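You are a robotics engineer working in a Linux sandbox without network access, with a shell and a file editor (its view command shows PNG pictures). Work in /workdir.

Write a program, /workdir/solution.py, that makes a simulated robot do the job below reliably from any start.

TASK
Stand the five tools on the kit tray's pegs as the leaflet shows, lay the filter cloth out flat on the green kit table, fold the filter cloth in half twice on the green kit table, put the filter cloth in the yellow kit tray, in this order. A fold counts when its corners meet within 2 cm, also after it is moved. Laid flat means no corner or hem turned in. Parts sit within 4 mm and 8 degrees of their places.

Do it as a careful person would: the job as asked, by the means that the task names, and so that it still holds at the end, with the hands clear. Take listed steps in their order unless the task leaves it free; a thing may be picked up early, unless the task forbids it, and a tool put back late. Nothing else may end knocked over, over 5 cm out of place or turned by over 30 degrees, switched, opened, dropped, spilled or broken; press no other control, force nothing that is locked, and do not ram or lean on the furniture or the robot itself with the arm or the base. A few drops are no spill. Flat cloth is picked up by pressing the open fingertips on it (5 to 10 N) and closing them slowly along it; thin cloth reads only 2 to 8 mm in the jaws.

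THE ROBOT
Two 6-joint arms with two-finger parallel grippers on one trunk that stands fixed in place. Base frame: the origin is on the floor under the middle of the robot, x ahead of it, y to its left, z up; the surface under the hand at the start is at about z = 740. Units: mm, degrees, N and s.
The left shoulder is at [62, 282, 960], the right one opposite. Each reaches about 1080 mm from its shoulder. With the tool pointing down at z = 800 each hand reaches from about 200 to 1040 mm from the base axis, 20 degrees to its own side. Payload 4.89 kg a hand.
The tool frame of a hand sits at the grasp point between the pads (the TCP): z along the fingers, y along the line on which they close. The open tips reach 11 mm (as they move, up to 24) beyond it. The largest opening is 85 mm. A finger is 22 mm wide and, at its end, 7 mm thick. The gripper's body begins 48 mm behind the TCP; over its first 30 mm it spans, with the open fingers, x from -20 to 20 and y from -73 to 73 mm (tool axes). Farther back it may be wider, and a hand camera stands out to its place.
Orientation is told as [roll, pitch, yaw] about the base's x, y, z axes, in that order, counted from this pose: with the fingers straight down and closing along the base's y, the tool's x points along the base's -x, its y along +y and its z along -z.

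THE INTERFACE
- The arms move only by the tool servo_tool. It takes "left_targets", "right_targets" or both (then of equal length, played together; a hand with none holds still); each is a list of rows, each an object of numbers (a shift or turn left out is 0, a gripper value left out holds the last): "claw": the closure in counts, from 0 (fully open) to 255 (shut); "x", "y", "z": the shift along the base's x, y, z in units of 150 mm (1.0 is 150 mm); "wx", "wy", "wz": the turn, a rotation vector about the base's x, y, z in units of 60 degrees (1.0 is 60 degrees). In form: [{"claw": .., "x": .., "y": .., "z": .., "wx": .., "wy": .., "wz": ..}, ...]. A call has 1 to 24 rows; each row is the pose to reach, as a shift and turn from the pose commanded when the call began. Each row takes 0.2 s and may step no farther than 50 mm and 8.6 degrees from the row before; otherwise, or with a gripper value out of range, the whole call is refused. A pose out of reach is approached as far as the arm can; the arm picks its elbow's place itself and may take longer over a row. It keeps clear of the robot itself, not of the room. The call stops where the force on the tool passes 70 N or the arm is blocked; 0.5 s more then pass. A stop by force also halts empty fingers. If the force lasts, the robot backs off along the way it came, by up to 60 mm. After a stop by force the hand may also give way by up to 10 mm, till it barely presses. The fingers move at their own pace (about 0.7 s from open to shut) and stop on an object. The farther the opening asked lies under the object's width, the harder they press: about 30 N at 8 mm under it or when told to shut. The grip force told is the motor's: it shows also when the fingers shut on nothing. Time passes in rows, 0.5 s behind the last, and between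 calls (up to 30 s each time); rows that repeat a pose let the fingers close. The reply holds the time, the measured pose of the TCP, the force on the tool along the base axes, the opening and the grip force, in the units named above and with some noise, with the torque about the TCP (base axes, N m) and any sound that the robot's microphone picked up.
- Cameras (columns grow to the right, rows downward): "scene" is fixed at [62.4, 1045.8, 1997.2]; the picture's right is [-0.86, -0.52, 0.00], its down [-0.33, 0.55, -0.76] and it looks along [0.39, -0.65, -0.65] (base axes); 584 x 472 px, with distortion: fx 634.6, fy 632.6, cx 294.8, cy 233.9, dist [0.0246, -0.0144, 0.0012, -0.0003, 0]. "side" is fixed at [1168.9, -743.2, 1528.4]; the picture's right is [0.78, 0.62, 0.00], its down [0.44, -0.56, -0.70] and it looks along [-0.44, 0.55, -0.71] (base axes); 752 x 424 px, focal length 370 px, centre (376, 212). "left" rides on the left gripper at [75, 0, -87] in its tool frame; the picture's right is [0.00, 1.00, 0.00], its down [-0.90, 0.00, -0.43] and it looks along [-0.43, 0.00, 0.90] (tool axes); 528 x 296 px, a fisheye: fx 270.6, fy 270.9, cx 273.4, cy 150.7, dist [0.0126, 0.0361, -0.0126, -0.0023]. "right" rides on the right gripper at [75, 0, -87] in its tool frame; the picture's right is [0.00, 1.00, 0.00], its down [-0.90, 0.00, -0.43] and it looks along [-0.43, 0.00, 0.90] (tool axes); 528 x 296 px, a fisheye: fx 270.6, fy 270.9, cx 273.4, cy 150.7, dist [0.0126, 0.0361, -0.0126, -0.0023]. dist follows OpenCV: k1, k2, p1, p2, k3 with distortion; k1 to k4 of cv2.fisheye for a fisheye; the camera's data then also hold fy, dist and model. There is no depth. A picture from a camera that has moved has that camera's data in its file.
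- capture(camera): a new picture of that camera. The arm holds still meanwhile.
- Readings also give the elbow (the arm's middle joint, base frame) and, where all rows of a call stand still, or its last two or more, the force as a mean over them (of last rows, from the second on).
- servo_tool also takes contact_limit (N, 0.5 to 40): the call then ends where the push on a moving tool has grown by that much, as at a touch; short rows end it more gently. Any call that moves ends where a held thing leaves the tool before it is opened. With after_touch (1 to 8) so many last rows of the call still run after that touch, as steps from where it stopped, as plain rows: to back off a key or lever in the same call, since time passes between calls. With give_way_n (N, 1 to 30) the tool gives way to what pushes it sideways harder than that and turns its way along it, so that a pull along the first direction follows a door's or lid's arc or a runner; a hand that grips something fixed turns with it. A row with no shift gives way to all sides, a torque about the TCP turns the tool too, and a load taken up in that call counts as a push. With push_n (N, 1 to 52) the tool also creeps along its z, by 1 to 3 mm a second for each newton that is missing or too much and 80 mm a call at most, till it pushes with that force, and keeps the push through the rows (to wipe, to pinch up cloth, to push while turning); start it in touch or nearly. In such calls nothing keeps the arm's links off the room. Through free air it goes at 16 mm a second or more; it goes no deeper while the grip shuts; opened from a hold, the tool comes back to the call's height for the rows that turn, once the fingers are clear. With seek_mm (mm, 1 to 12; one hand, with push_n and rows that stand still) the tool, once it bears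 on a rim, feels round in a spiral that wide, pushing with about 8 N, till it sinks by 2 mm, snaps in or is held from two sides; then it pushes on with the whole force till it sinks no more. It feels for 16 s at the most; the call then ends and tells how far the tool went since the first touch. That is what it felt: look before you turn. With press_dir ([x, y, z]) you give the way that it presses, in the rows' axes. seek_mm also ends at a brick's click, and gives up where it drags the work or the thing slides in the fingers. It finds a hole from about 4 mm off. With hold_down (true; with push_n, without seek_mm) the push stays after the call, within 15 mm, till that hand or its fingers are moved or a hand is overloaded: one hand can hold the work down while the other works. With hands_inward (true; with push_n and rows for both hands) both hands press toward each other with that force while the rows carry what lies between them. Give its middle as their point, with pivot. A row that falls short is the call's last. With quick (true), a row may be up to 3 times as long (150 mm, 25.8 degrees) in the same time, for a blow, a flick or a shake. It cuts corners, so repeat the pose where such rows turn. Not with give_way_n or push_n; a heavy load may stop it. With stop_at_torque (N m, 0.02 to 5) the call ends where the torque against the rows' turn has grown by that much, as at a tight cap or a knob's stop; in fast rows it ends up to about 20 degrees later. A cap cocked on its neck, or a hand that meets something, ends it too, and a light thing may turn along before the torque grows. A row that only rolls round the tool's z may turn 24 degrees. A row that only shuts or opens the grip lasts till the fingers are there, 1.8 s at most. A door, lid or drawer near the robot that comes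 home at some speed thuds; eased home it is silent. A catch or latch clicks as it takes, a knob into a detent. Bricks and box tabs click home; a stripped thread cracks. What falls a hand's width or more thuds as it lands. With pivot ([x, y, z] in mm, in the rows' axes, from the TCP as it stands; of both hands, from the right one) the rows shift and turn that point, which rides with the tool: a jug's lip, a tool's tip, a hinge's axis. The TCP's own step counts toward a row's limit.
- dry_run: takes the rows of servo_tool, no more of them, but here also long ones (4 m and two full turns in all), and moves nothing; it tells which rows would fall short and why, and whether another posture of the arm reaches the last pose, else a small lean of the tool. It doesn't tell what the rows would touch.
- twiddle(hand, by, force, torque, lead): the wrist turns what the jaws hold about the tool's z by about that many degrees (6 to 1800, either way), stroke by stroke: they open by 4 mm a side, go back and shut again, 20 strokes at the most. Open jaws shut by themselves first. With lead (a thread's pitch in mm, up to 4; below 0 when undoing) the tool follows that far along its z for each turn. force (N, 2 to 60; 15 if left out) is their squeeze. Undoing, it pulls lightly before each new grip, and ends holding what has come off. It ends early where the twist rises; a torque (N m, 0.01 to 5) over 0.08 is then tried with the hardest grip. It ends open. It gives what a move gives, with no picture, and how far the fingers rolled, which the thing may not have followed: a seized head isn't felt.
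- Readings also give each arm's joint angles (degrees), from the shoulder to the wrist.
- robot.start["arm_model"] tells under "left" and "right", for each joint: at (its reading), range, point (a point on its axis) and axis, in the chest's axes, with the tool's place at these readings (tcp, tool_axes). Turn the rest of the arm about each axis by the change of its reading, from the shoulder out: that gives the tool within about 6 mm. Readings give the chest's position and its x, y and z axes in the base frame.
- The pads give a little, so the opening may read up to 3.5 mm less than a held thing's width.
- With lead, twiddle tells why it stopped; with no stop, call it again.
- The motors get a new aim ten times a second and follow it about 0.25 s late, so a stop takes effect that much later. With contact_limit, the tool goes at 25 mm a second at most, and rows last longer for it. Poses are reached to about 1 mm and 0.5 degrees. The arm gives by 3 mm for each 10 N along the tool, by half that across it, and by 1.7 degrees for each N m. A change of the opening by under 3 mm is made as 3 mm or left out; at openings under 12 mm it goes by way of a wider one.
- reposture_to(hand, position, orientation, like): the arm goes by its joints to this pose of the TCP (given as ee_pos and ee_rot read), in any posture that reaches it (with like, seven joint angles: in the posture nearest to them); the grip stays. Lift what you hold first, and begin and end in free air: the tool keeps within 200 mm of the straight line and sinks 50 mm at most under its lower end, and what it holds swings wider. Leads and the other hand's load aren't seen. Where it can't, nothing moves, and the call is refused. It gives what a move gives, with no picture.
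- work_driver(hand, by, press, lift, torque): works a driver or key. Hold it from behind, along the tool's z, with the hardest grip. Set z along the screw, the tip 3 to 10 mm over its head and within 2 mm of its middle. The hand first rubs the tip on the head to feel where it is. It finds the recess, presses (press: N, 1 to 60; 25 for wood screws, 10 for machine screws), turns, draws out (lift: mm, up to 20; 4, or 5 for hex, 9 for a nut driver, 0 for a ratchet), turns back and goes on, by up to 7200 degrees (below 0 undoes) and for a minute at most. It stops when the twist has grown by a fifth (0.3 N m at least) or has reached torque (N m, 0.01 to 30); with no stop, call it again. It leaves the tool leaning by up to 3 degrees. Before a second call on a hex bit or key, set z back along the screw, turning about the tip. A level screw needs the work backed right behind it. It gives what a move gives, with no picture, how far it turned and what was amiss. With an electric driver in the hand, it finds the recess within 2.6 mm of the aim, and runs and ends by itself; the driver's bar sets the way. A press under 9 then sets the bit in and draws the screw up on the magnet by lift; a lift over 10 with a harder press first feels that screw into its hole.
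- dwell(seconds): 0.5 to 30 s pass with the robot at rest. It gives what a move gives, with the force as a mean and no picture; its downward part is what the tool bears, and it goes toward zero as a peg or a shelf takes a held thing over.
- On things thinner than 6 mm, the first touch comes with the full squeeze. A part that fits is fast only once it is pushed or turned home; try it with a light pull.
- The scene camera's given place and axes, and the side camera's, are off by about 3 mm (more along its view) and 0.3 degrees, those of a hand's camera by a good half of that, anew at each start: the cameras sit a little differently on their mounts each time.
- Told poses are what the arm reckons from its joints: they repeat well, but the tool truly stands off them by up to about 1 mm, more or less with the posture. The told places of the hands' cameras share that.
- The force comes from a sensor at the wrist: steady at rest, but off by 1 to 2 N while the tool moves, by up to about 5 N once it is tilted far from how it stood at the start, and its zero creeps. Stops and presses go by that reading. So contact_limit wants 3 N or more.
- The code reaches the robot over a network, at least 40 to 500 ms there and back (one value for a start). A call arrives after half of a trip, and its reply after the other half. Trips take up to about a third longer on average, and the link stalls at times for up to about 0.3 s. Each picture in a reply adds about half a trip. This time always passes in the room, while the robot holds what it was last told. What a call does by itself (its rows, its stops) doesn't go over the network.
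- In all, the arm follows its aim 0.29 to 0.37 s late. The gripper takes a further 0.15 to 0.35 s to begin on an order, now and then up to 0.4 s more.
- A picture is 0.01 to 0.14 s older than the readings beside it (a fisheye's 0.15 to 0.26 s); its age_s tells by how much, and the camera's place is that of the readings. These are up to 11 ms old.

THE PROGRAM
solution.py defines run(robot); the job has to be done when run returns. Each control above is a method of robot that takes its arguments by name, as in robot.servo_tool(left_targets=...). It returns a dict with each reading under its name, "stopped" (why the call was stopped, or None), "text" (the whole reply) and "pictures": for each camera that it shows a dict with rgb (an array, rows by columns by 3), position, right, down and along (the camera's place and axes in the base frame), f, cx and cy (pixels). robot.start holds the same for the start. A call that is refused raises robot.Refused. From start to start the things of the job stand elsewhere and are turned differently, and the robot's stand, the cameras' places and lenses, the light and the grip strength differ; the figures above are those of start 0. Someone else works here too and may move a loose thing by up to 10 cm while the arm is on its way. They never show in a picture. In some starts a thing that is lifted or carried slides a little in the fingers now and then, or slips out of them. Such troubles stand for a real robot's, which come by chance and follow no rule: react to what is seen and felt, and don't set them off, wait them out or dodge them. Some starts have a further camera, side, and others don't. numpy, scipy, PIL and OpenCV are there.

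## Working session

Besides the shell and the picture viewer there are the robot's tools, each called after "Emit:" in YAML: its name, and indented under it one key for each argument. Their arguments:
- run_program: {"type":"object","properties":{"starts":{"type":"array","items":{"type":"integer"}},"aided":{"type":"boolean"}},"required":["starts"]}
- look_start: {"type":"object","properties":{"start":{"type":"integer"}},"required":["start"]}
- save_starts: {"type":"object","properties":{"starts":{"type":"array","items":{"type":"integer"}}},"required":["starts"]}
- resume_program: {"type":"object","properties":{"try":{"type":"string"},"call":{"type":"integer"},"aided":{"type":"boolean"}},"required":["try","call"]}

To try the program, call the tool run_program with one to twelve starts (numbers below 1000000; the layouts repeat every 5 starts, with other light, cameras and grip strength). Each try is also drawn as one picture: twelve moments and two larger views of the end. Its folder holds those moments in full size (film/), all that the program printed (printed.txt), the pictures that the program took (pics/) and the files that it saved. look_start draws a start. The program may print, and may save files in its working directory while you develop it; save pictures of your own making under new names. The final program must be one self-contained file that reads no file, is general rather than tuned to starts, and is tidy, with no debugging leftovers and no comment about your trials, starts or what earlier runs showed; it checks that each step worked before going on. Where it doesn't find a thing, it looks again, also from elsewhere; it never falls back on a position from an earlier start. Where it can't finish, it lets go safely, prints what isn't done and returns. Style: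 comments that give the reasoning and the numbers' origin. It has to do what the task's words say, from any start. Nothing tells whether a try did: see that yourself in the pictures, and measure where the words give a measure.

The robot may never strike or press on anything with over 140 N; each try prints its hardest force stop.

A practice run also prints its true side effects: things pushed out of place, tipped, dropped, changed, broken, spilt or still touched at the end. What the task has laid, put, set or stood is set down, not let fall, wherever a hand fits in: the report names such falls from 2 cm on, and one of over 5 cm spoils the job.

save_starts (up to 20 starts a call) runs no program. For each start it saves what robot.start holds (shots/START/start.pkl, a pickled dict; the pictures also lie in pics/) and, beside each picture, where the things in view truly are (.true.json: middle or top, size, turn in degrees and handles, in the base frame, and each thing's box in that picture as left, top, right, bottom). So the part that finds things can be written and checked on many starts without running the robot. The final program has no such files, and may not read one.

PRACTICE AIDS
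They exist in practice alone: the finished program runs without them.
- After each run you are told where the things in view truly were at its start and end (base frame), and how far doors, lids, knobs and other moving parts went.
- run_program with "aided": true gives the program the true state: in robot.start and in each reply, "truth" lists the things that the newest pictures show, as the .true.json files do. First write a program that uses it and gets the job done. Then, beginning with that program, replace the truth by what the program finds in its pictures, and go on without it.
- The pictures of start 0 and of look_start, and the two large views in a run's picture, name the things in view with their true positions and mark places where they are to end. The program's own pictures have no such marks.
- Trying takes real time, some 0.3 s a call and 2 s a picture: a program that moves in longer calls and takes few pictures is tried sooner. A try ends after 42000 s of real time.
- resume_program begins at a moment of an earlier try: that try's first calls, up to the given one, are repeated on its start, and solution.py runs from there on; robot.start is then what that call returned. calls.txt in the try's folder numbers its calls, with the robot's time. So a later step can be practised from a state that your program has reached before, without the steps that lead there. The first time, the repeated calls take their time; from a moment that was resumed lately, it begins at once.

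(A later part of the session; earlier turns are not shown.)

```bash
cd /workdir; cat src/40_tools.py
```

```text
# --------------------------------------------------------------------------
# The tools.  Only the right hand reaches the pegs, so the left one sets
# down within its reach those that stand too far to the left.
# --------------------------------------------------------------------------
# A tool may slide down in the fingers by about this much and still be held.
SAG = 15.0
# Both hands reach this spot, and it is well away from the table's edge.
MEETING = np.array([780.0, -70.0])


class ToolWork:
    def __init__(self, bench):
        self.bench = bench
        self.rig = bench.rig
        self.held = None

    def wanted_yaw(self, tool):
        """The leaflet's view from above has the crevice tool's slot along the row, the upholstery tool's across."""
        return self.bench.tray.place[2] + (0.0 if tool.name == "upholstery tool" else 90.0)

    def grip_for(self, hand, tool):
        """The hand's rotation for the best grip on a standing tool; None if it can't reach or has no room.

        A flat tool is taken by its faces, which sets its yaw exactly.  A far one is reached by leaning
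        the hand about the line on which the fingers close, which leaves the pads upright.
        """
        pos = above(tool.place, tool.grip_height + self.bench.floor(tool.place))
        over = pos + (tool.height - tool.grip_height + 34) * UP
        way = self.bench.low_way(tool.place, MEETING, tool)
        farthest = above(max(way, key=lambda spot: dist(spot, arm_base(hand)[:2])), tool.grip_height + 20)
        yaws = outward(hand, pos) + np.arange(-90, 91, 15) if tool.round else tool.place[2] + np.array([0, 180])
        others = self.bench.obstacles(but=tool)
        grips = []
        for yaw, lean in itertools.product(yaws, range(0, 31, 5)):
            rot = facing(yaw, lean)
            if reach_margin(hand, over, rot) < 8 or reach_margin(hand, farthest, rot) < 16:
                continue
            room = clearance(others, *hand_spheres(pos, rot, tool.grip_width + 22))
            if room > (3 if hand == "right" and tool.place[1] > 0 else -3):
                # A leaning hand is wider, which on the way may force the tool up over its neighbours.
                room = min(room, *(clearance(others, *hand_spheres(above(spot, tool.grip_height + 14), rot, tool.grip_width))
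                                   for spot in way[:12]))
                grips.append((min(room, 14.0) - 0.2 * lean - 0.03 * abs(wrap(yaw - self.wanted_yaw(tool))), rot))
        return max(grips, key=lambda grip: grip[0], default=(0, None))[1]

    def free_spot(self, tool, near):
        """A bare place on the table that both hands reach."""
        spots = np.array([(x, y) for x in range(700, 820, 20) for y in range(-180, 61, 20)], float)
        spots = np.array([s for s in spots if all(reach_margin(h, above(s, 190), facing(0)) > 10 for h in HANDS)])
        return spots[np.argmax(np.minimum(self.bench.room(spots, but=tool), 120) - 0.05 * np.linalg.norm(spots - near, axis=1))]

    def holds(self, hand, tool):
        return abs(self.rig.gap(hand) - tool.grip_width) < 0.4 * tool.grip_width and self.rig.squeeze(hand) > 1

    def pick(self, hand, tool):
        """Take a standing tool and lift it clear."""
        rig, bench = self.rig, self.bench
        floor = bench.floor(tool.place)
        for _ in range(3):
            rot = self.grip_for(hand, tool)
            if rot is None:
                raise Beyond(f"the {tool.name} is out of the {hand} hand's reach")
            # From just over the tool it is seen once more, as it may have been moved meanwhile.
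            bench.travel_alone(hand, above(tool.place[:2] - 70 * tool_axes(rot)[:2, 2], floor + tool.height + 32), rot)
            views = [rig.picture(hand)]
            place = tool.fit(views, tool.place, floor=floor)
            if tool.match(views, tool.solid(place, floor)) < 0.5:
                raise Trouble(f"the {tool.name} is no longer where it was")
            moved, tool.place = dist(place[:2], tool.place[:2]), place
            if moved < 10:
                break
        if not tool.round:
            rot = yawed(wrap(tool.place[2] - yaw_of(rot), 180)) * rot
        rig.move(hand, above(tool.place, floor + tool.height + 28), rot, gap=tool.grip_width + 22)
        if rig.move(hand, above(tool.place, floor + tool.grip_height), contact_limit=TOUCH):
            raise Trouble(f"the fingers touched something on the way down to the {tool.name}")
        rig.jaws({hand: tool.opening(tool.grip_width)})
        if not self.holds(hand, tool):
            raise Trouble(f"the fingers missed the {tool.name}")
        self.held = hand

    def foot_in_hand(self, hand, tool, picture):
        """By how much the foot of a held tool has slid along the pads, as a shift on the table."""
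        pos, turned = self.rig.pos(hand), yawed(yaw_of(self.rig.rot(hand)))

        def solid(seat):
            rings = tool.rings @ Rotation.from_euler("y", seat[1], degrees=True).as_matrix().T
            return pos + (rings + [seat[0], 0, -tool.grip_height]) @ turned.as_matrix().T
        seat = climb(lambda s: class_counts(*silhouette(picture, solid(s))) @ tool.weights, [0, 0], [4, 4], 5)
        print(tool.name, "seat", seat, tool.match([picture], solid(seat)))  # DBG
        if abs(seat[1]) > 12 or abs(seat[0]) > 7:
            raise Trouble(f"the {tool.name} hangs askew in the {hand} hand")
        # The picture tells the shift to about 1.5 mm, so a lesser one is no news.
        return turned.apply([seat[0] * (abs(seat[0]) > 2.5), 0, 0])[:2]

    def carry(self, hand, tool, spots, yaw, last=0.0, least=14.0):
        """Take the held tool to some spots in turn and bring the hand to a yaw.

        Its foot stays as low as clears everything, so that it has little way to fall and to roll if it slips.
        """
        rig = self.rig
        start, rot = rig.aim[hand]
        obstacles = self.bench.obstacles(but=tool)
        spots = np.vstack([self.bench.low_way(start, spots[0], tool), *spots[1:]])
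        # The hand turns where there is most room.
        shares = np.r_[0.0, np.clip(self.bench.room(spots[1:], but=tool), 15, 100).cumsum()]
        rots = [yawed(wrap(yaw - yaw_of(rot)) * share / shares[-1]) * rot for share in shares]

        def lowest(spot, rot):
            for foot in np.arange(least, 160.0, 6.0) + self.bench.floor(spot):
                load = tool.solid(np.r_[spot, yaw_of(rot)], foot)[:, ::2].reshape(-1, 3)
                load = np.vstack([load, (load[:12] + above(spot, foot)) / 2])
                hand_room = clearance(obstacles, *hand_spheres(above(spot, foot + tool.grip_height), rot, rig.gap(hand)))
                if min(clearance(obstacles, load - SAG * UP, 0.0), hand_room) > 4:
                    break
            return foot
        feet = np.array([lowest(spot, rot) for spot, rot in zip(spots, rots)])
        halfway = [lowest(spot, rot) for spot, rot in zip((spots[1:] + spots[:-1]) / 2, rots)]
        feet = np.max([feet, [0.0, *halfway], [*halfway, 0.0], [0.0] * len(halfway) + [last]], axis=0)
        # It climbs by 45 degrees at most, as the arm rounds off sharper corners.
        feet = (feet - 24.0 * np.abs(np.subtract.outer(range(len(feet)), range(len(feet))))).max(axis=1)
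        way = [(above(spot, foot + tool.grip_height), rot) for spot, foot, rot in zip(spots, feet, rots)]
        stopped = rig.follow({hand: [(pos, within_reach(hand, pos, rot)) for pos, rot in way]}, speed=175)
        if stopped or not self.holds(hand, tool):
            raise Trouble(stopped or f"the {tool.name} has left the {hand} hand")

    def let_go(self, hand, tool):
        """Open by a little only, as neighbours may stand close, and rise clear of the tool."""
        self.held = None
        self.rig.jaws({hand: min(max(self.rig.gap(hand), tool.grip_width) + 10, MAX_GAP)})
        pos = self.rig.aim[hand][0] + (tool.height - tool.grip_height + 45) * UP
        self.rig.move(hand, pos, within_reach(hand, pos, self.rig.aim[hand][1]), speed=150)

    def set_down(self, hand, tool, spot, yaw, **how):
        self.carry(hand, tool, [spot], yaw, **how)
        self.rig.move(hand, above(spot, tool.grip_height - 8), speed=25, contact_limit=TOUCH)
        self.let_go(hand, tool)
        tool.place = np.r_[spot, yaw]

    def pass_over(self, tool):
        """The left hand stands the tool within the right one's reach."""
        self.pick("left", tool)
        yaw = yaw_of(self.rig.aim["left"][1])
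        if tool_axes(self.rig.aim["left"][1])[2, 2] < -0.99 and not tool.round:
            yaw += wrap(self.wanted_yaw(tool) - yaw, 180)
        self.set_down("left", tool, self.free_spot(tool, MEETING), yaw)

    def put_on_peg(self, tool):
        rig, bench = self.rig, self.bench
        self.pick("right", tool)
        yaw, peg = self.wanted_yaw(tool), bench.peg(tool)
        ahead = heading(bench.tray.place[2])
        # With the peg off to one side of the fingers, one picture shows both it and the held tool.
        spots = [peg - 75 * ahead] if tool.name != "upholstery tool" else [peg - 85 * ahead + 10 * left_of(ahead),
                                                                           peg - 85 * ahead - 30 * left_of(ahead),
                                                                           peg - 65 * left_of(ahead)]
        spots[-1] = spots[-1] + 25 * heading(yaw)
        self.carry("right", tool, spots, yaw, last=TRAY_WALL + SAG + 5)
        picture = rig.picture("right")
        aim = peg - self.foot_in_hand("right", tool, picture)
        found = find_peg(picture, peg)
        print(tool.name, "peg", None if found is None else found - peg)  # DBG
        if found is None or dist(found, peg) > 3:
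            bench.gauged = False
            raise Trouble("the peg is no longer where it was")
        self.feel_onto_peg(tool, aim)
        doubtful = tool.soft or rig.pos("right")[2] > TABLE_Z + TRAY_FLOOR + tool.grip_height + 2
        self.let_go("right", tool)
        tool.place = np.r_[peg, yaw]
        if doubtful:
            self.press_home(tool)

    def press_home(self, tool):
        """Push a tool down on its peg with the fingertips, which also tells whether it is seated."""
        rig = self.rig
        gap = max(2 * tool.rings[-1, :, 1].max() - 16, 0.0)
        seated, rot = tips_at(above(tool.place, TRAY_FLOOR + tool.height), facing(tool.place[2]), gap)
        rig.move("right", seated + (PEG_TOP + 3) * UP, rot)
        rig.jaws({"right": gap})
        rig.move("right", seated - 6 * UP, speed=20, contact_limit=2 * TOUCH)
        proud = rig.pos("right")[2] - seated[2]
        print("proud", proud)  # DBG
        rig.shift("right", 25 * UP)
        if proud > 3:
            raise Trouble(f"the {tool.name} sticks on its peg")

    def feel_onto_peg(self, tool, aim):
        """Lower the held tool over its peg, which it fits to little more than 1 mm.

        The tray is loose and would follow a rubbing search.  So if the socket's rim lands on the peg, the
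        tool is lifted and put down again a little aside, first along the pads, which don't centre it.
        """
        rig = self.rig
        hover, rot = tool.grip_height + TRAY_WALL + SAG, rig.aim["right"][1]
        for aside in [(0, 0), (1.6, 0), (-1.6, 0), (0.8, 1.4), (-0.8, -1.4), (0.8, -1.4), (-0.8, 1.4), (3.2, 0), (-3.2, 0)]:
            spot = from_frame(np.r_[aim, yaw_of(rot)], aside)
            stopped = rig.follow({"right": [(above(rig.aim["right"][0], hover), rot), (above(spot, hover), rot)]}, speed=130)
            rig.aim["right"] = (rig.pos("right"), rot)
            gap = rig.gap("right")
            rig.move("right", above(spot, tool.grip_height - 4), speed=20, contact_limit=TOUCH)
            if stopped or not self.holds("right", tool):
                raise Trouble(stopped or f"the {tool.name} has left the right hand")
            hover = rig.pos("right")[2] - TABLE_Z + 3
            print("tap", aside, hover - 3 - tool.grip_height)  # DBG
            # A rubber socket rubs from some 3 mm down the peg, which rounds it and so spreads the jaws.
            sunk = PEG_TOP + tool.grip_height + 3 - hover
            if sunk > 5 or tool.soft and (rig.gap("right") > gap + 1 or sunk > 2 and aside == (0, 0)):
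                if tool.soft:
                    rig.move("right", above(spot, tool.grip_height + TRAY_FLOOR), speed=20, contact_limit=4 * TOUCH)
                return
        raise Trouble(f"the {tool.name} does not go onto its peg")

    # ---- a tool that has fallen over ----

    def plan_raising(self, tool):
        """A grip on a fallen tool's socket and the way to where it is set down: (hand, waypoints, upright).

        The hand leans toward the tool's mouth, so that a quarter turn stands the tool up and leaves the
        hand leaning the other way.  Where no arm can do that, the tool is first laid down at a better place.
        """
        rot, foot = resting(tool.rings, tool.place)
        axis = rot[:, 2]
        socket = foot + 21 * axis + self.bench.floor(tool.place) * UP
        across = unit(np.cross(UP, axis))
        obstacles = self.bench.obstacles(but=tool)
        table = [((self.bench.front + 400, 0, 0), np.array([400.0, 1000.0]), 0.0)]
        spot = self.free_spot(tool, (730, -110))
        raised = Rotation.from_rotvec(-across * np.arccos(axis[2]))
        plans = []
        for hand, lean, side, roll in itertools.product(HANDS, (45, 35, 25, 0, -25, -45), (1, -1), (0, 15, -15)):
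            along = Rotation.from_rotvec(across * (90 + lean), degrees=True).apply(axis)
            axes = np.array([np.cross(side * across, along), side * across, along]).T
            grip = Rotation.from_rotvec(axis * roll, degrees=True) * Rotation.from_matrix(axes @ TOOL_AXES)
            # The socket's middle lies 9 mm up the pads, which keeps the tips off the table.
            pos = socket - (14 + 0.3 * abs(roll)) * tool_axes(grip)[:, 2]
            lifted = pos + 60 * UP
            room = clearance(obstacles, *hand_spheres(pos, grip, 54))
            if min(reach_margin(hand, p, grip) for p in (pos, lifted)) < 4 or room < -4:
                continue
            for upright, yaw, high in itertools.product((True, False), range(-180, 180, 20), (0, 130)):
                turn = yawed(yaw) * (raised if upright else Rotation.identity())
                if (lean < 25 or roll) if upright else abs(wrap(bearing(turn.apply(axis)) - 180)) > 100:
                    continue
                end = above(spot, 21 if upright else 19) + turn.apply(pos - socket)
                cost = (300 * (not upright) + abs(lean - 45 * upright) + 3 * abs(roll) + 0.2 * abs(yaw) - 10 * min(room, 6)
                        + 0.1 * np.degrees(grip.magnitude()) + high)
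                plans.append((cost, hand, [(pos, grip), (lifted + high * UP, grip),
                                           (np.r_[end[:2], lifted[2] + high], turn * grip), (end, turn * grip)], upright))
        for _, hand, way, upright in sorted(plans, key=lambda plan: plan[0]):
            load = way[0][1].inv().apply(socket + np.outer([0, 0.5, 1], (tool.height - 21) * axis) - way[0][0])
            if reach_margin(hand, *way[-1]) > 4 and all(
                    reach_margin(hand, pos, rot) > 4 and clearance(obstacles + table, *hand_spheres(pos, rot, 50)) > 0
                    and clearance(obstacles, pos + rot.apply(load), 20.0) > 5 for pos, rot in poses_along(way[1:])):
                return hand, way, upright
        raise Beyond(f"the fallen {tool.name} is out of reach")

    def raise_fallen(self, tool):
        rig, bench = self.rig, self.bench
        middle = from_frame(tool.place, [0.4 * tool.height, 0])
        hand = min(HANDS, key=lambda h: dist(middle, arm_base(h)[:2]))
        views = []
        for aside in (-70, 70):
            pos = above(middle + [0, aside], 170)
            bench.travel_alone(hand, pos, within_reach(hand, pos, facing(0)))
            views.append(rig.picture(hand))
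        tool.place = None
        tool.place = bench.find_tool(tool, views)
        if tool.place is None or len(tool.place) == 3:
            return
        hand, (grip, lifted, over, end), upright = self.plan_raising(tool)
        bench.travel_alone(hand, *lifted, gap=54)
        rig.move(hand, grip[0] + 32 * UP)
        if rig.move(hand, *grip, contact_limit=TOUCH) and dist(rig.pos(hand), grip[0]) > 6:
            raise Trouble(f"the fingers touched something on the way down to the fallen {tool.name}")
        rig.jaws({hand: 0.0})
        if not (18 if tool.soft else 28) < rig.gap(hand) < 48:
            raise Trouble(f"the fingers missed the fallen {tool.name}")
        stopped = rig.follow({hand: [lifted, over, (end[0] + 18 * UP, end[1])]}, speed=140)
        if stopped:
            raise Trouble(stopped)
        rig.move(hand, end[0] - 12 * UP, speed=25, contact_limit=TOUCH)
        self.withdraw(hand, 60.0)
        bench.survey(1)

    def withdraw(self, hand, gap):
        """Open the fingers, draw them back along their length and rise."""
        self.rig.jaws({hand: min(gap, MAX_GAP)})
        pos, rot = self.rig.aim[hand]
        back = pos - 50 * tool_axes(rot)[:, 2] + 10 * UP
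        self.rig.follow({hand: [(p, within_reach(hand, p, rot)) for p, _ in
                                poses_along([(pos, rot), (back, rot), (above(back, max(back[2] - TABLE_Z, 170)), rot)])]})

    # ---- the whole step ----

    def misplaced(self):
        """Look at the row from two sides; gives the tools that are not seen on their pegs as wanted."""
        bench, views = self.bench, []
        for aside in (-60, 60):
            pos = above(from_frame(bench.tray.place, (75, aside)), 200)
            bench.travel_alone("right", pos, within_reach("right", pos, facing(bench.tray.place[2])))
            views.append(self.rig.picture("right"))
        wanted = np.array([np.r_[bench.peg(tool), self.wanted_yaw(tool)] for tool in bench.tools])
        places = np.array([tool.fit(views, guess, step=4.0, floor=TRAY_FLOOR) for tool, guess in zip(bench.tools, wanted)])
        # What all tools are off by in common is the tray's shift, or the camera's.
        offs = places - wanted - np.median(places - wanted, axis=0)
        print("offs", offs.round(1).tolist(), [round(t.match(views, t.solid(p, TRAY_FLOOR)), 2) for t, p in zip(bench.tools, places)])  # DBG
        return [tool for tool, place, off in zip(bench.tools, places, offs)
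                if tool.match(views, tool.solid(place, TRAY_FLOOR)) < 0.35 or np.hypot(*off[:2]) > 6 or abs(off[2]) > 9]

    def recover(self, tool):
        """Set down what a hand still holds, to take it anew; else free the hands and look at everything."""
        rig, hand = self.rig, self.held
        if hand is not None and self.holds(hand, tool):
            return self.set_down(hand, tool, self.free_spot(tool, MEETING), yaw_of(rig.aim[hand][1]), least=SAG + 7)
        self.held = None
        for hand in HANDS:
            if rig.pos(hand)[2] < TABLE_Z + 160:
                self.withdraw(hand, rig.gap(hand) + 12)
        self.bench.survey()

    def stand(self, tool):
        """Work on a tool until it is on its peg, or can't be found or reached."""
        troubled, in_vain = False, 0
        for _ in range(24):
            try:
                if troubled:
                    self.recover(tool)
                troubled = False
                if tool.place is None:
                    self.bench.survey(len(LOOKOUTS))
                    if tool.place is None:
                        raise Beyond(f"the {tool.name} is not in sight")
                elif not self.bench.gauged:
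                    self.bench.gauge_tray()
                elif len(tool.place) > 3:
                    self.raise_fallen(tool)
                elif self.grip_for("right", tool) is None:
                    self.pass_over(tool)
                else:
                    return self.put_on_peg(tool)
            except Trouble as trouble:
                print(f"{tool.name}: {trouble}")
                troubled = True
                in_vain += isinstance(trouble, Beyond)
                if in_vain == 2:
                    break
        self.recover(tool)

    def stand_all(self):
        """Stand the tools on their pegs in the leaflet's order; gives those with which that failed."""
        todo = self.bench.tools
        for again in (False, True):
            if again:
                self.bench.survey()
            for tool in todo:
                self.stand(tool)
            todo = self.misplaced()
            if not todo:
                break
        return todo
```

```bash
cd /workdir; cat src/45_outline.py src/50_cloth.py
```

```text
# --------------------------------------------------------------------------
# Seeing the cloth.  Its folds hardly show, so all is read from its outline.
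# --------------------------------------------------------------------------
# The filter cloth's sides, as measured when it lies flat.
LONG, SHORT = 352.0, 293.0
CELL = 2.0
CELLS = np.stack(np.meshgrid(np.arange(540, 1140, CELL), np.arange(-760, 560, CELL), indexing="ij"), -1)
# A jutting point of the outline: where, which way, and by how many square mm it is off a right-angled corner.
Tip = collections.namedtuple("Tip", "point way flaw")
# A turned-in corner takes away some 300 square mm at least; a wavy hem makes up to 130.
CLEAN = 150.0
# The two hands need this much room to work side by side.
NARROWEST = 190.0


def inside_box(box, points):
    """How deep points lie in a rectangle (x, y, yaw, length, width)."""
    return -box_distance(box[:3], box[3:] / 2, points)


class Outline:
    """The patch of the table that the cloth covers, or the one nearest to a spot if there are several."""

    def __init__(self, bench, pictures, near, height=1.0):
        seen = np.array([picture.sample(picture.classes, level(CELLS, height)) for picture in pictures])
        pale, other = (np.isin(seen, colours).sum(axis=0) for colours in ([BEIGE, GREY], [BLUE, YELLOW]))
        bare = (seen == GREEN).any(axis=0) | (other >= np.maximum(pale, 1))
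        rows, columns = np.moveaxis(np.round((CELLS - GRID[0, 0]) / GRID_STEP).astype(int), -1, 0)
        on_table = bench.top[rows, columns] & (CELLS[..., 0] > bench.front + RIM + 2)
        labels, _ = ndimage.label(ndimage.binary_opening((pale > 0) & ~bare & on_table, np.ones((4, 4))))
        patches = [labels == i for i, size in enumerate(np.bincount(labels.ravel())) if i and size * CELL ** 2 > 3000]
        # The leaflet is as pale as the cloth, but stands at the back of the table, where only the bin may hold that.
        patches = [mask for mask in patches if CELLS[mask][:, 0].mean() < bench.front + 400 or bench.over_bin(CELLS[mask])]
        if not patches:
            raise Trouble("the cloth is not in sight")
        self.mask = min(patches, key=lambda mask: np.linalg.norm(CELLS[mask] - near, axis=1).min())
        self.mask = ndimage.binary_fill_holes(ndimage.binary_dilation(self.mask, iterations=2) & (pale > 0) & ~bare & on_table)
        self.cells = CELLS[self.mask]
        self.depths = ndimage.distance_transform_edt(self.mask)[self.mask] * CELL
        self.middle = self.cells.mean(axis=0)
        # 1 for cloth, -1 for none, 0 where no picture tells.
        self.votes = np.where(self.mask, 1.0, -1.0 * bare)

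    def _fit(self, inside, window, start, steps):
        """Fit a shape, given by how deep points lie inside it; gives its numbers and the area that it gets wrong."""
        near = window & (self.votes != 0)
        points, votes = CELLS[near], self.votes[near]

        def cover(numbers):
            return np.clip(0.5 + inside(numbers, points) / CELL, 0, 1)
        best = climb(lambda numbers: cover(numbers) @ votes, start, steps, 5)
        return best, np.abs(cover(best) - (votes > 0)).sum() * CELL ** 2

    def corner(self, point, way, steps=(4, 4, 8)):
        """The right-angled corner that fits best near a guess."""
        def inside(tip, points):
            return ((tip[:2] - points) @ np.array([heading(tip[2] - 45), heading(tip[2] + 45)]).T).min(axis=-1)
        tip, flaw = self._fit(inside, box_distance(point - 14 * heading(way), 38.0, CELLS) < 0, [*point, way], steps)
        # A tip that is cut off is the plainest sign of a turned-in corner, so it counts twice.
        return Tip(tip[:2], tip[2], flaw + np.linalg.norm(self.cells - tip[:2], axis=1).min() ** 2)

    def tips(self):
        """The places where cloth fills the least of a circle about the outline."""
        contours, _ = cv2.findContours(self.mask.astype(np.uint8), cv2.RETR_EXTERNAL, cv2.CHAIN_APPROX_NONE)
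        columns, rows = max(contours, key=len)[:, 0].T
        disc = cv2.getStructuringElement(cv2.MORPH_ELLIPSE, (31, 31)).astype(np.float32)
        filled = cv2.filter2D((self.votes >= 0).astype(np.float32), -1, disc / disc.sum())[rows, columns]
        filled = np.minimum(filled, 0.05 + cv2.filter2D(self.mask.astype(np.float32), -1, disc / disc.sum())[rows, columns])
        jutting = (filled == ndimage.minimum_filter1d(filled, 31, mode="wrap")) & (filled < 0.43)
        tips = []
        for point in CELLS[rows[jutting], columns[jutting]]:
            if all(dist(point, tip.point) > 20 for tip in tips):
                behind = self.cells[np.linalg.norm(self.cells - point, axis=1) < 40].mean(axis=0)
                tips.append(self.corner(point, bearing(point - behind)))
        return tips

    def rectangle(self):
        """The nearest rectangle: its place, with the yaw of its longer side, its sides, and its four corners."""
        middle, sides, yaw = cv2.minAreaRect(self.cells.astype(np.float32))
        found, _ = self._fit(inside_box, box_distance(middle, 0.75 * max(sides), CELLS) < 0,
                             [*middle, yaw + 90 * (sides[1] > sides[0]), max(sides), min(sides)], [2, 2, 1, 4, 4])
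        return found[:3], found[3:], self._corners_of(found, [(1, 1), (-1, 1), (-1, -1), (1, -1)])

    def square(self):
        """The same rectangle as the robot faces it: its place, with the least yaw, and its depth and width."""
        place, sides, _ = self.rectangle()
        return np.r_[place[:2], wrap(place[2], 90)], sides if abs(wrap(place[2], 180)) < 45 else sides[::-1]

    def hem(self, place, depth):
        """How far to the left and to the right of such a rectangle's middle the cloth reaches along its near side."""
        ahead, aside = (heading(place[2] + turn) @ (self.cells - place[:2]).T for turn in (0, 90))
        aside = aside[ahead < max(-depth / 2, ahead.min()) + 12]
        return aside.max(), aside.min()

    def _corners_of(self, box, signs):
        """A clean corner is fitted for itself; a turned-in one is put where the box has it."""
        guesses = [(from_frame(box, sign * box[3:] / 2), box[2] + bearing(sign)) for sign in signs]
        return [tip if tip.flaw < 1.5 * CLEAN and dist(tip.point, guess[0]) < 14 else self.corner(*guess, steps=(0, 0, 0))
                for guess, tip in zip(guesses, itertools.starmap(self.corner, guesses))]

    def sides(self):
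        """The long straight stretches: their first and last corner and their flaw; the cloth lies to their left."""
        depth, seen = 60.0, []
        for first, last in itertools.permutations(self.tips, 2):
            span = last.point - first.point
            middle = (first.point + last.point) / 2 + depth / 2 * left_of(unit(span))
            strip = np.r_[middle, bearing(span), np.linalg.norm(span), depth]
            if strip[3] < NARROWEST or self.mask[inside_box(strip, CELLS) > 0].mean() < 0.75:
                continue
            window = box_distance(np.r_[from_frame(strip, (0, -35)), strip[2]], strip[3:] / 2 + (60, 20), CELLS) < 0
            strip, flaw = self._fit(inside_box, window, strip, [4, 4, 2, 8, 0])
            if flaw < 2200 and NARROWEST < strip[3] < LONG + 12 and all(dist(strip[:2], other) > 40 for other in seen):
                seen.append(strip[:2])
                yield *self._corners_of(strip, [(-1, -1), (1, -1)]), flaw

    def notches(self):
        """Where nearly open cloth falls short of its full size: the points, the ways out, the depths, and which are corners."""
        place, _, corners = self.rectangle()
        border = [(tip.point, tip.way) for tip in corners if tip.flaw > CLEAN]
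        border += [(from_frame(place, np.multiply(point, (LONG, SHORT)) / 2), None)
                   for along in (-0.8, 0.0, 0.8) for end in (-1, 1) for point in ((along, end), (end, along))]
        for point, bisector in border:
            apart = np.linalg.norm(self.cells - point, axis=1)
            if bisector is not None or apart.min() > 8:
                way = bearing(point - self.cells[apart < apart.min() + 10].mean(axis=0))
                yield point, way if bisector is None else bisector, apart.min(), bisector is not None

# --------------------------------------------------------------------------
# Handling cloth: pinching it up, leading it through the air and laying it down.
# --------------------------------------------------------------------------
# A pinch draws this much cloth up into a ridge.  Its outer finger stands just inside the hem, 8 mm, since a
# finger that comes from outside rides over the cloth; and half its width and 5 mm from the side.
SPAN, HEM, INSET = 40.0, 48.0, 16.0
# A press begins with the fingertips this far over the table.
HOVER = 4.0
# A wiping finger is two layers of cloth higher than the other, and ends this far inside the cloth's edge.
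SKIM, WIPED = 2.8, 12.0
# From this height, at which a pinched hem is still clear of the table, the hands go down and back as far.
SWEEP = 34.0
# A layer of cloth reads 1.2 mm in the jaws, four of them 3 mm or more.
ONE_LAYER = 0.7
LAYERS = (ONE_LAYER, 2.15, 2.5)
# At the table's edge the tips come this near to it, draw back by this much as they close, and keep this far from the sides.
EDGE_GAP, EDGE_RETREAT, EDGE_INSET = 5.0, 4.0, 19.0
# The wrist's end stop lets the hands lean by 70 degrees there; the opening clears a fold's loop, 25 mm high.
EDGE_LEAN, EDGE_OPENING = 60.0, 66.0
# Cloth that is caught on the bin comes off under about 16 N; the bin, held halfway along, then needs twice that.
TUG, STEADYING = 18.0, 48.0


def around(box, by):
    """The points that lie so far outside a box's walls."""
    return CELLS[np.abs(box_distance(box.place, box.half, CELLS) - by) < CELL / 2]


class ClothHands:
    def __init__(self, bench):
        self.bench = bench
        self.rig = bench.rig
        # For each hand that holds cloth: the point between its fingertips, and its rotation.
        self.held = {}
        # Whether the finger next to the cloth's edge is the one on the tool's +y (1) or -y (-1).
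        self.outer = {}

    def holds(self, hand):
        """Fingers that have lost the cloth may stay a little apart, but no longer squeeze."""
        return self.rig.gap(hand) > ONE_LAYER and self.rig.squeeze(hand) > 1.5

    def plan_grips(self, wishes, span=SPAN, turn=0.0, pivot=None):
        """Cost and rotations of the best way to pinch at {hand: (spot, outer finger's bearing)}.

        The hands may have to `turn` together afterwards, with their middle over `pivot`.
        They lean only about the line on which the fingers close, so that both tips bear on the cloth.
        """
        obstacles = self.bench.obstacles()
        middle = above(np.mean([spot for spot, _ in wishes.values()], axis=0), 0)
        stages = [(middle, yawed(0))] + [(above(pivot, 0), yawed(share * turn)) for share in (0, 0.2, 0.5, 1) if turn]
        options = []
        for hand, (spot, way) in wishes.items():
            options.append([])
            for yaw, lean in itertools.product((way - 90, way + 90), range(-36, 37, 4)):
                pos, rot = tips_at(above(spot + span / 2 * heading(way), 0), facing(yaw, lean), span)
                roll = wrap(yaw - outward(hand, spot) - 10 * SIDE[hand])
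                roll = max(abs(roll), abs(roll + turn))
                room = clearance(obstacles, *hand_spheres(pos, rot, span))
                # In the end the camera had better stand out to the left, away from the tools.
                cost = abs(lean) + 0.05 * roll + 200 * (roll > 150) + 5 * max(15 - room, 0) + 15 * (wrap(yaw + turn) > 0)
                if room > 4 and reach_margin(hand, pos + 50 * UP, rot) > 6:
                    options[-1].append((cost, rot, [(at + turned.apply(pos - middle), turned * rot) for at, turned in stages]))
        for choice in sorted(itertools.product(*options), key=lambda choice: sum(grip[0] for grip in choice))[:500]:
            if len(choice) == 1 or all(arms_apart(*poses) > 16 for poses in zip(choice[0][2], choice[1][2])):
                return sum(grip[0] for grip in choice), {hand: grip[1] for hand, grip in zip(wishes, choice)}
        return np.inf, None

    def press(self, rows, force=6.0):
        """Play up to 20 rows while the fingertips bear on the cloth.  They first stand still, as a press may creep in at 3 mm/s."""
        return self.rig.play({hand: poses[:1] * 4 + poses for hand, poses in rows.items()}, push_n=force, press_dir=[0, 0, -1])

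    def pinch(self, spots, rots, ways=None, down=False):
        """Press open fingertips on the cloth and close them on the spots.

        With `ways`, the outer fingers' bearings, the inner fingers stand still and only the hem is drawn in.
        They first go there, unless they are `down` already.
        """
        def pose(hand, height, gap):
            back = 0.0 if ways is None else gap / 2 * heading(ways[hand])
            return tips_at(above(spots[hand] + back, height + self.bench.floor(spots[hand])), rots[hand], SPAN)
        stopped = not down and self.rig.follow({hand: [pose(hand, 45, SPAN), pose(hand, HOVER, SPAN)] for hand in spots}, gap=SPAN)
        if stopped:
            raise Trouble(stopped)
        gaps = [*np.linspace(SPAN, 0, 6 if ways is None else 7)]
        # The fingers lag the arm by about a row.
        rows = list(zip([SPAN] + gaps, gaps + [0.0] * (ways is not None)))
        stopped = self.press({hand: [(*pose(hand, HOVER, before), gap) for before, gap in rows] for hand in spots}, 7.0)
        for hand, spot in spots.items():
            self.held[hand] = (above(spot, 3 + self.bench.floor(spot)), rots[hand])
            self.outer[hand] = 1.0 if ways is None else np.sign(tool_axes(rots[hand])[:2, 1] @ heading(ways[hand]))
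        if stopped or min(map(self.rig.gap, spots)) < ONE_LAYER:
            raise Trouble(stopped or "the pinch has missed the cloth")

    def take_edge(self, spots, rots, least):
        """Take cloth that droops over the table's edge by its faces: the lower finger lifts it, the upper comes down on it.

        `rots` are the hands' rotations before they lean, with the fingers closing across the edge.
        """
        rig = self.rig
        leaning = {hand: facing(0, EDGE_LEAN) * rot for hand, rot in rots.items()}

        def pose(hand, back, height, gap=EDGE_OPENING):
            """By where the lower fingertip is."""
            _, across, along = tool_axes(leaning[hand]).T
            tip = above(spots[hand] - (back, 0), height)
            return tip + gap / 2 * np.sign(across[2]) * across - tip_reach(gap) * along, leaning[hand]
        ways = {hand: [(above(spot - (75, 0), 130), rots[hand]), pose(hand, 50, -26)] for hand, spot in spots.items()}
        self.bench.travel({hand: way[0] for hand, way in ways.items()}, EDGE_OPENING)
        # The lower finger draws back a little as it rises, as the cloth's edge does; else it would ruck up the lowest layer.
        shares = np.clip(np.arange(-1, 17) / 15, 0, 1)
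        stopped = (rig.follow(ways)
                   or rig.follow({hand: [pose(hand, 0, -26)] for hand in spots}, speed=90)
                   or rig.play({hand: [(*pose(hand, EDGE_RETREAT * before, 29 * before - 26, EDGE_OPENING * (1 - before)), EDGE_OPENING * (1 - share))
                                       for before, share in zip(shares, shares[1:])] for hand in spots}))
        if stopped or min(map(rig.gap, spots)) < least:
            rig.jaws({hand: 40.0 for hand in spots})
            rig.follow({hand: way[::-1] for hand, way in ways.items()})
            raise Trouble(stopped or "the fingers have missed the cloth at the table's edge")
        self.held = {hand: (above(spot - (EDGE_RETREAT, 0), -3), leaning[hand]) for hand, spot in spots.items()}

    def lift_out(self, cells):
        """Lift the cloth, which covers these cells, out of the bin, while the other hand holds that down by its rim."""
        box = self.bench.bin
        (hand, (point, _)), = self.held.items()
        other = OTHER[hand]
        press = min(around(box, -5), key=lambda at: dist(at, point[:2] + (-60, 120 * SIDE[other]))
                    - 3 * min(np.linalg.norm(cells - at, axis=1).min(), 30))
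        # The hand leans away from the other one and bears on an edge of its tips; open, they would fold.
        way = outward(other, press) - 20 * SIDE[other]
        pose = reaching(other, above(press + 10 * heading(way), box.height + 5), facing(way, 30))
        self.bench.travel({other: pose}, 0.0, lowest=130)
        self.rig.play({other: [(*pose, None)] * 5}, push_n=STEADYING, press_dir=[0, 0, -1], hold_down=True)
        try:
            self.draw_free(hand)
        finally:
            # The first 30 mm only take the press off.
            self.rig.play({other: [(self.rig.pos(other) + rise * UP, pose[1], None) for rise in (30, 60)]})

    def draw_free(self, hand):
        """The cloth may be caught on a wall.  Its pull then tells where, and it is drawn off upward from outside that wall."""
        rig, box = self.rig, self.bench.bin
        point, rot = self.held[hand]
        limit = TUG / 2
        for _ in range(6):
            way = [reaching(hand, at, rot) for at in np.linspace(point, above(point, 410), 8)[1:]]
            stopped = rig.follow({hand: way}, contact_limit=limit)
            self.held[hand] = point, _ = rig.tips(hand), rot
            if not self.holds(hand):
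                raise Trouble("the cloth has slipped from the fingers")
            if not stopped:
                return
            taut = rig.steady_force(hand)
            self.lead({hand: (point - 30 * UP, rot)})
            pull = taut - rig.steady_force(hand)
            print("pull", pull, point)  # DBG
            if pull[2] < -2:
                snag = (point + pull * (TABLE_Z + box.height / 2 - point[2]) / pull[2])[:2]
                overs = (np.r_[at, point[2] - 30] for at in sorted(around(box, 30), key=lambda at: dist(at, snag)))
                over = next(at for at in overs if arms_apart(**{**rig.aim, hand: reaching(hand, at, rot)}) > 12)
                print("snag", snag, over)  # DBG
                self.lead({hand: (over, rot)})
                limit = TUG
            point, _ = self.held[hand]
        raise Beyond("the cloth is caught in its bin")

    def middle(self):
        return np.mean([point[:2] for point, _ in self.held.values()], axis=0)

    def station(self, middle, height, across=None, rots=None):
        """The holding hands about a middle, as far apart as they are; `across` is the bearing from right to left."""
        half = np.zeros(2) if len(self.held) == 1 else (self.held["left"][0] - self.held["right"][0])[:2] / 2
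        half = half if across is None else np.linalg.norm(half) * heading(across)
        return {hand: (above(middle + SIDE[hand] * half, height), (rots or {}).get(hand, rot))
                for hand, (_, rot) in self.held.items()}

    def lead(self, *stations, speed=200.0):
        """Take the cloth through some stations; two hands swing round each other and so keep it taut."""
        paths = {hand: [] for hand in self.held}
        for goal in stations:
            first, last = (np.array([station[hand][0] for hand in paths]) for station in (self.held, goal))
            turn = max(np.degrees((goal[hand][1] * self.held[hand][1].inv()).magnitude()) for hand in paths)
            count = 1 + int(max(np.linalg.norm(last - first, axis=1).max() / (0.2 * speed), turn / 7.5))
            for share in np.arange(1, count + 1) / count:
                points = first + (last - first) * share
                if len(paths) == 2:
                    width = dist(*first) + (dist(*last) - dist(*first)) * share
                    points = points.mean(axis=0) + (points - points.mean(axis=0)) * width / dist(*points)
                for hand, point in zip(paths, points):
                    paths[hand].append(reaching(hand, point, between(self.held[hand], goal[hand], share)[1]))
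            self.held = dict(goal)
        stopped = self.rig.follow(paths, speed=245, gap=0.0)
        if stopped or not all(map(self.holds, paths)):
            raise Trouble(stopped or "the cloth has slipped from the fingers")

    def width(self):
        return dist(self.held["left"][0], self.held["right"][0])

    def stretch(self, most):
        """Draw the hands apart until the cloth pulls back."""
        across = unit(self.held["left"][0] - self.held["right"][0])
        before, step = dist(*map(self.rig.pos, HANDS)), (most - self.width()) / 2 * across
        self.rig.follow({hand: [(self.rig.aim[hand][0] + SIDE[hand] * step, self.rig.aim[hand][1])] for hand in HANDS},
                        speed=20, contact_limit=3.5)
        # The stop comes a little late, by some 3 mm for each hand.
        gained = (dist(*map(self.rig.pos, HANDS)) - before) / 2 - 3
        self.held = {hand: (point + SIDE[hand] * gained * across, rot) for hand, (point, rot) in self.held.items()}

    def touch_down(self, way, end, hanging, rots=None, low=10.0, flatter=1.0):
        """Lay hanging cloth out toward a bearing.

        The hands go ahead faster than they sink, which sweeps the lower edge back before it can tuck under.
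        """
        steps = ((hanging + 52, hanging + 25), (hanging - 8, hanging - 14), (24, low + 13), (0, low))
        stations = [self.station(end - flatter * back * heading(way), height, rots=rots) for back, height in steps]
        height = max(min(hanging + 30, 330), *(point[2] - TABLE_Z for point, _ in self.held.values()))
        self.lead(self.station(self.middle(), height), stations[0])
        self.lead(*stations[1:], speed=170)

    def rise(self, hands, by=55.0):
        for hand in hands:
            self.held.pop(hand, None)
        poses = {hand: (self.rig.aim[hand][0] + by * UP, self.rig.aim[hand][1]) for hand in hands}
        self.rig.follow({hand: [(pos, within_reach(hand, pos, rot))] for hand, (pos, rot) in poses.items()})

    def release(self, *hands):
        self.rig.jaws({hand: 55.0 for hand in hands})
        self.rise(hands, 70.0)

    def unpinch(self, span=SPAN + 4):
        """Undo a pinch: the fingers open while they press, which smooths the ridge out.  The inner ones stand still."""
        gaps = [None, *np.linspace(0, span, 1 + int(span / 7))[1:], span]
        rows = {}
        for hand in self.held:
            pos, rot = self.rig.aim[hand]
            out = np.r_[unit(self.outer[hand] * tool_axes(rot)[:2, 1]), 0.0]
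            rows[hand] = [(pos + out * (before or 0.0) / 2, rot, gap) for before, gap in zip([0.0] + gaps, gaps)]
        self.press(rows, 5.0)
        self.rise(list(rows))

    def settle(self, way):
        """End a laying toward a bearing.

        The pinched hem hangs straight down.  A short way back sweeps it outward, and the fingers spread that slack too.
        """
        self.lead(self.station(self.middle() - SWEEP * heading(way), 5), speed=80)
        self.unpinch(SPAN + SWEEP + 6)

    def wipe(self, hand, spot, way, rot, length):
        """One finger holds the cloth down at a spot.  The other skims away from it and turns back what lies in its way.

        If that finger bore on the cloth, it would drag it along.  The hand stays down afterwards.
        """
        def pose(gap, back=0.0):
            tilted = facing(0, min(np.degrees(np.arctan2(SKIM, gap + 7)), 4.0), way) * rot
            return tips_at(above(spot + (gap / 2 - back) * heading(way), HOVER), tilted, gap)
        gaps = [*np.linspace(12, length, int(length / 4.4))]
        # The fingers come down well behind a flap that may be standing up.
        self.bench.travel_alone(hand, *pose(gaps[0], 15.0), gap=gaps[0])
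        self.rig.move(hand, *pose(gaps[0]))
        self.press({hand: [(*pose(before), gap) for before, gap in zip(gaps[:1] + gaps, gaps + gaps[-1:])]}, 10.0)

    def sweep_off(self, way):
        """Let go of a fold; the rear finger pushes it over, so that it falls ahead and not back on the cloth."""
        self.rig.jaws({hand: 22.0 for hand in self.held})
        ahead = np.r_[42 * heading(way), 3.0]
        self.rig.follow({hand: [reaching(hand, point + ahead + rise * UP, rot) for rise in (0, 45)]
                         for hand, (point, rot) in self.held.items()}, speed=150)
        self.held = {}

    def slide(self, spots, start, goal, rots, gap=0.0):
        """Press fingertips on the cloth, and draw it over the table from one place (x, y, yaw) to another."""
        by, turn = (goal - start)[:2], goal[2] - start[2]
        shares = np.r_[np.linspace(0, 1, 2 + min(int(max(np.linalg.norm(by) / 12, abs(turn) / 4)), 17)), 1.0]
        rows = {}
        for hand, spot in spots.items():
            turns = [yawed(share * turn) for share in shares]
            points = [above(start[:2] + share * by, HOVER) + turned.apply([*(spot - start[:2]), 0]) for share, turned in zip(shares, turns)]
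            # The hand leans throughout by as much as the farthest point asks.
            far, turned = max(zip(points, turns), key=lambda pair: dist(pair[0], arm_base(hand)))
            rot = turned.inv() * reaching(hand, far + 40 * UP, turned * rots[hand])[1]
            rows[hand] = [(*tips_at(point, turned * rot, gap), None) for point, turned in zip(points, turns)]
        self.bench.travel({hand: poses[0][:2] for hand, poses in rows.items()}, gap)
        self.press(rows)
        self.rise(list(rows))
```

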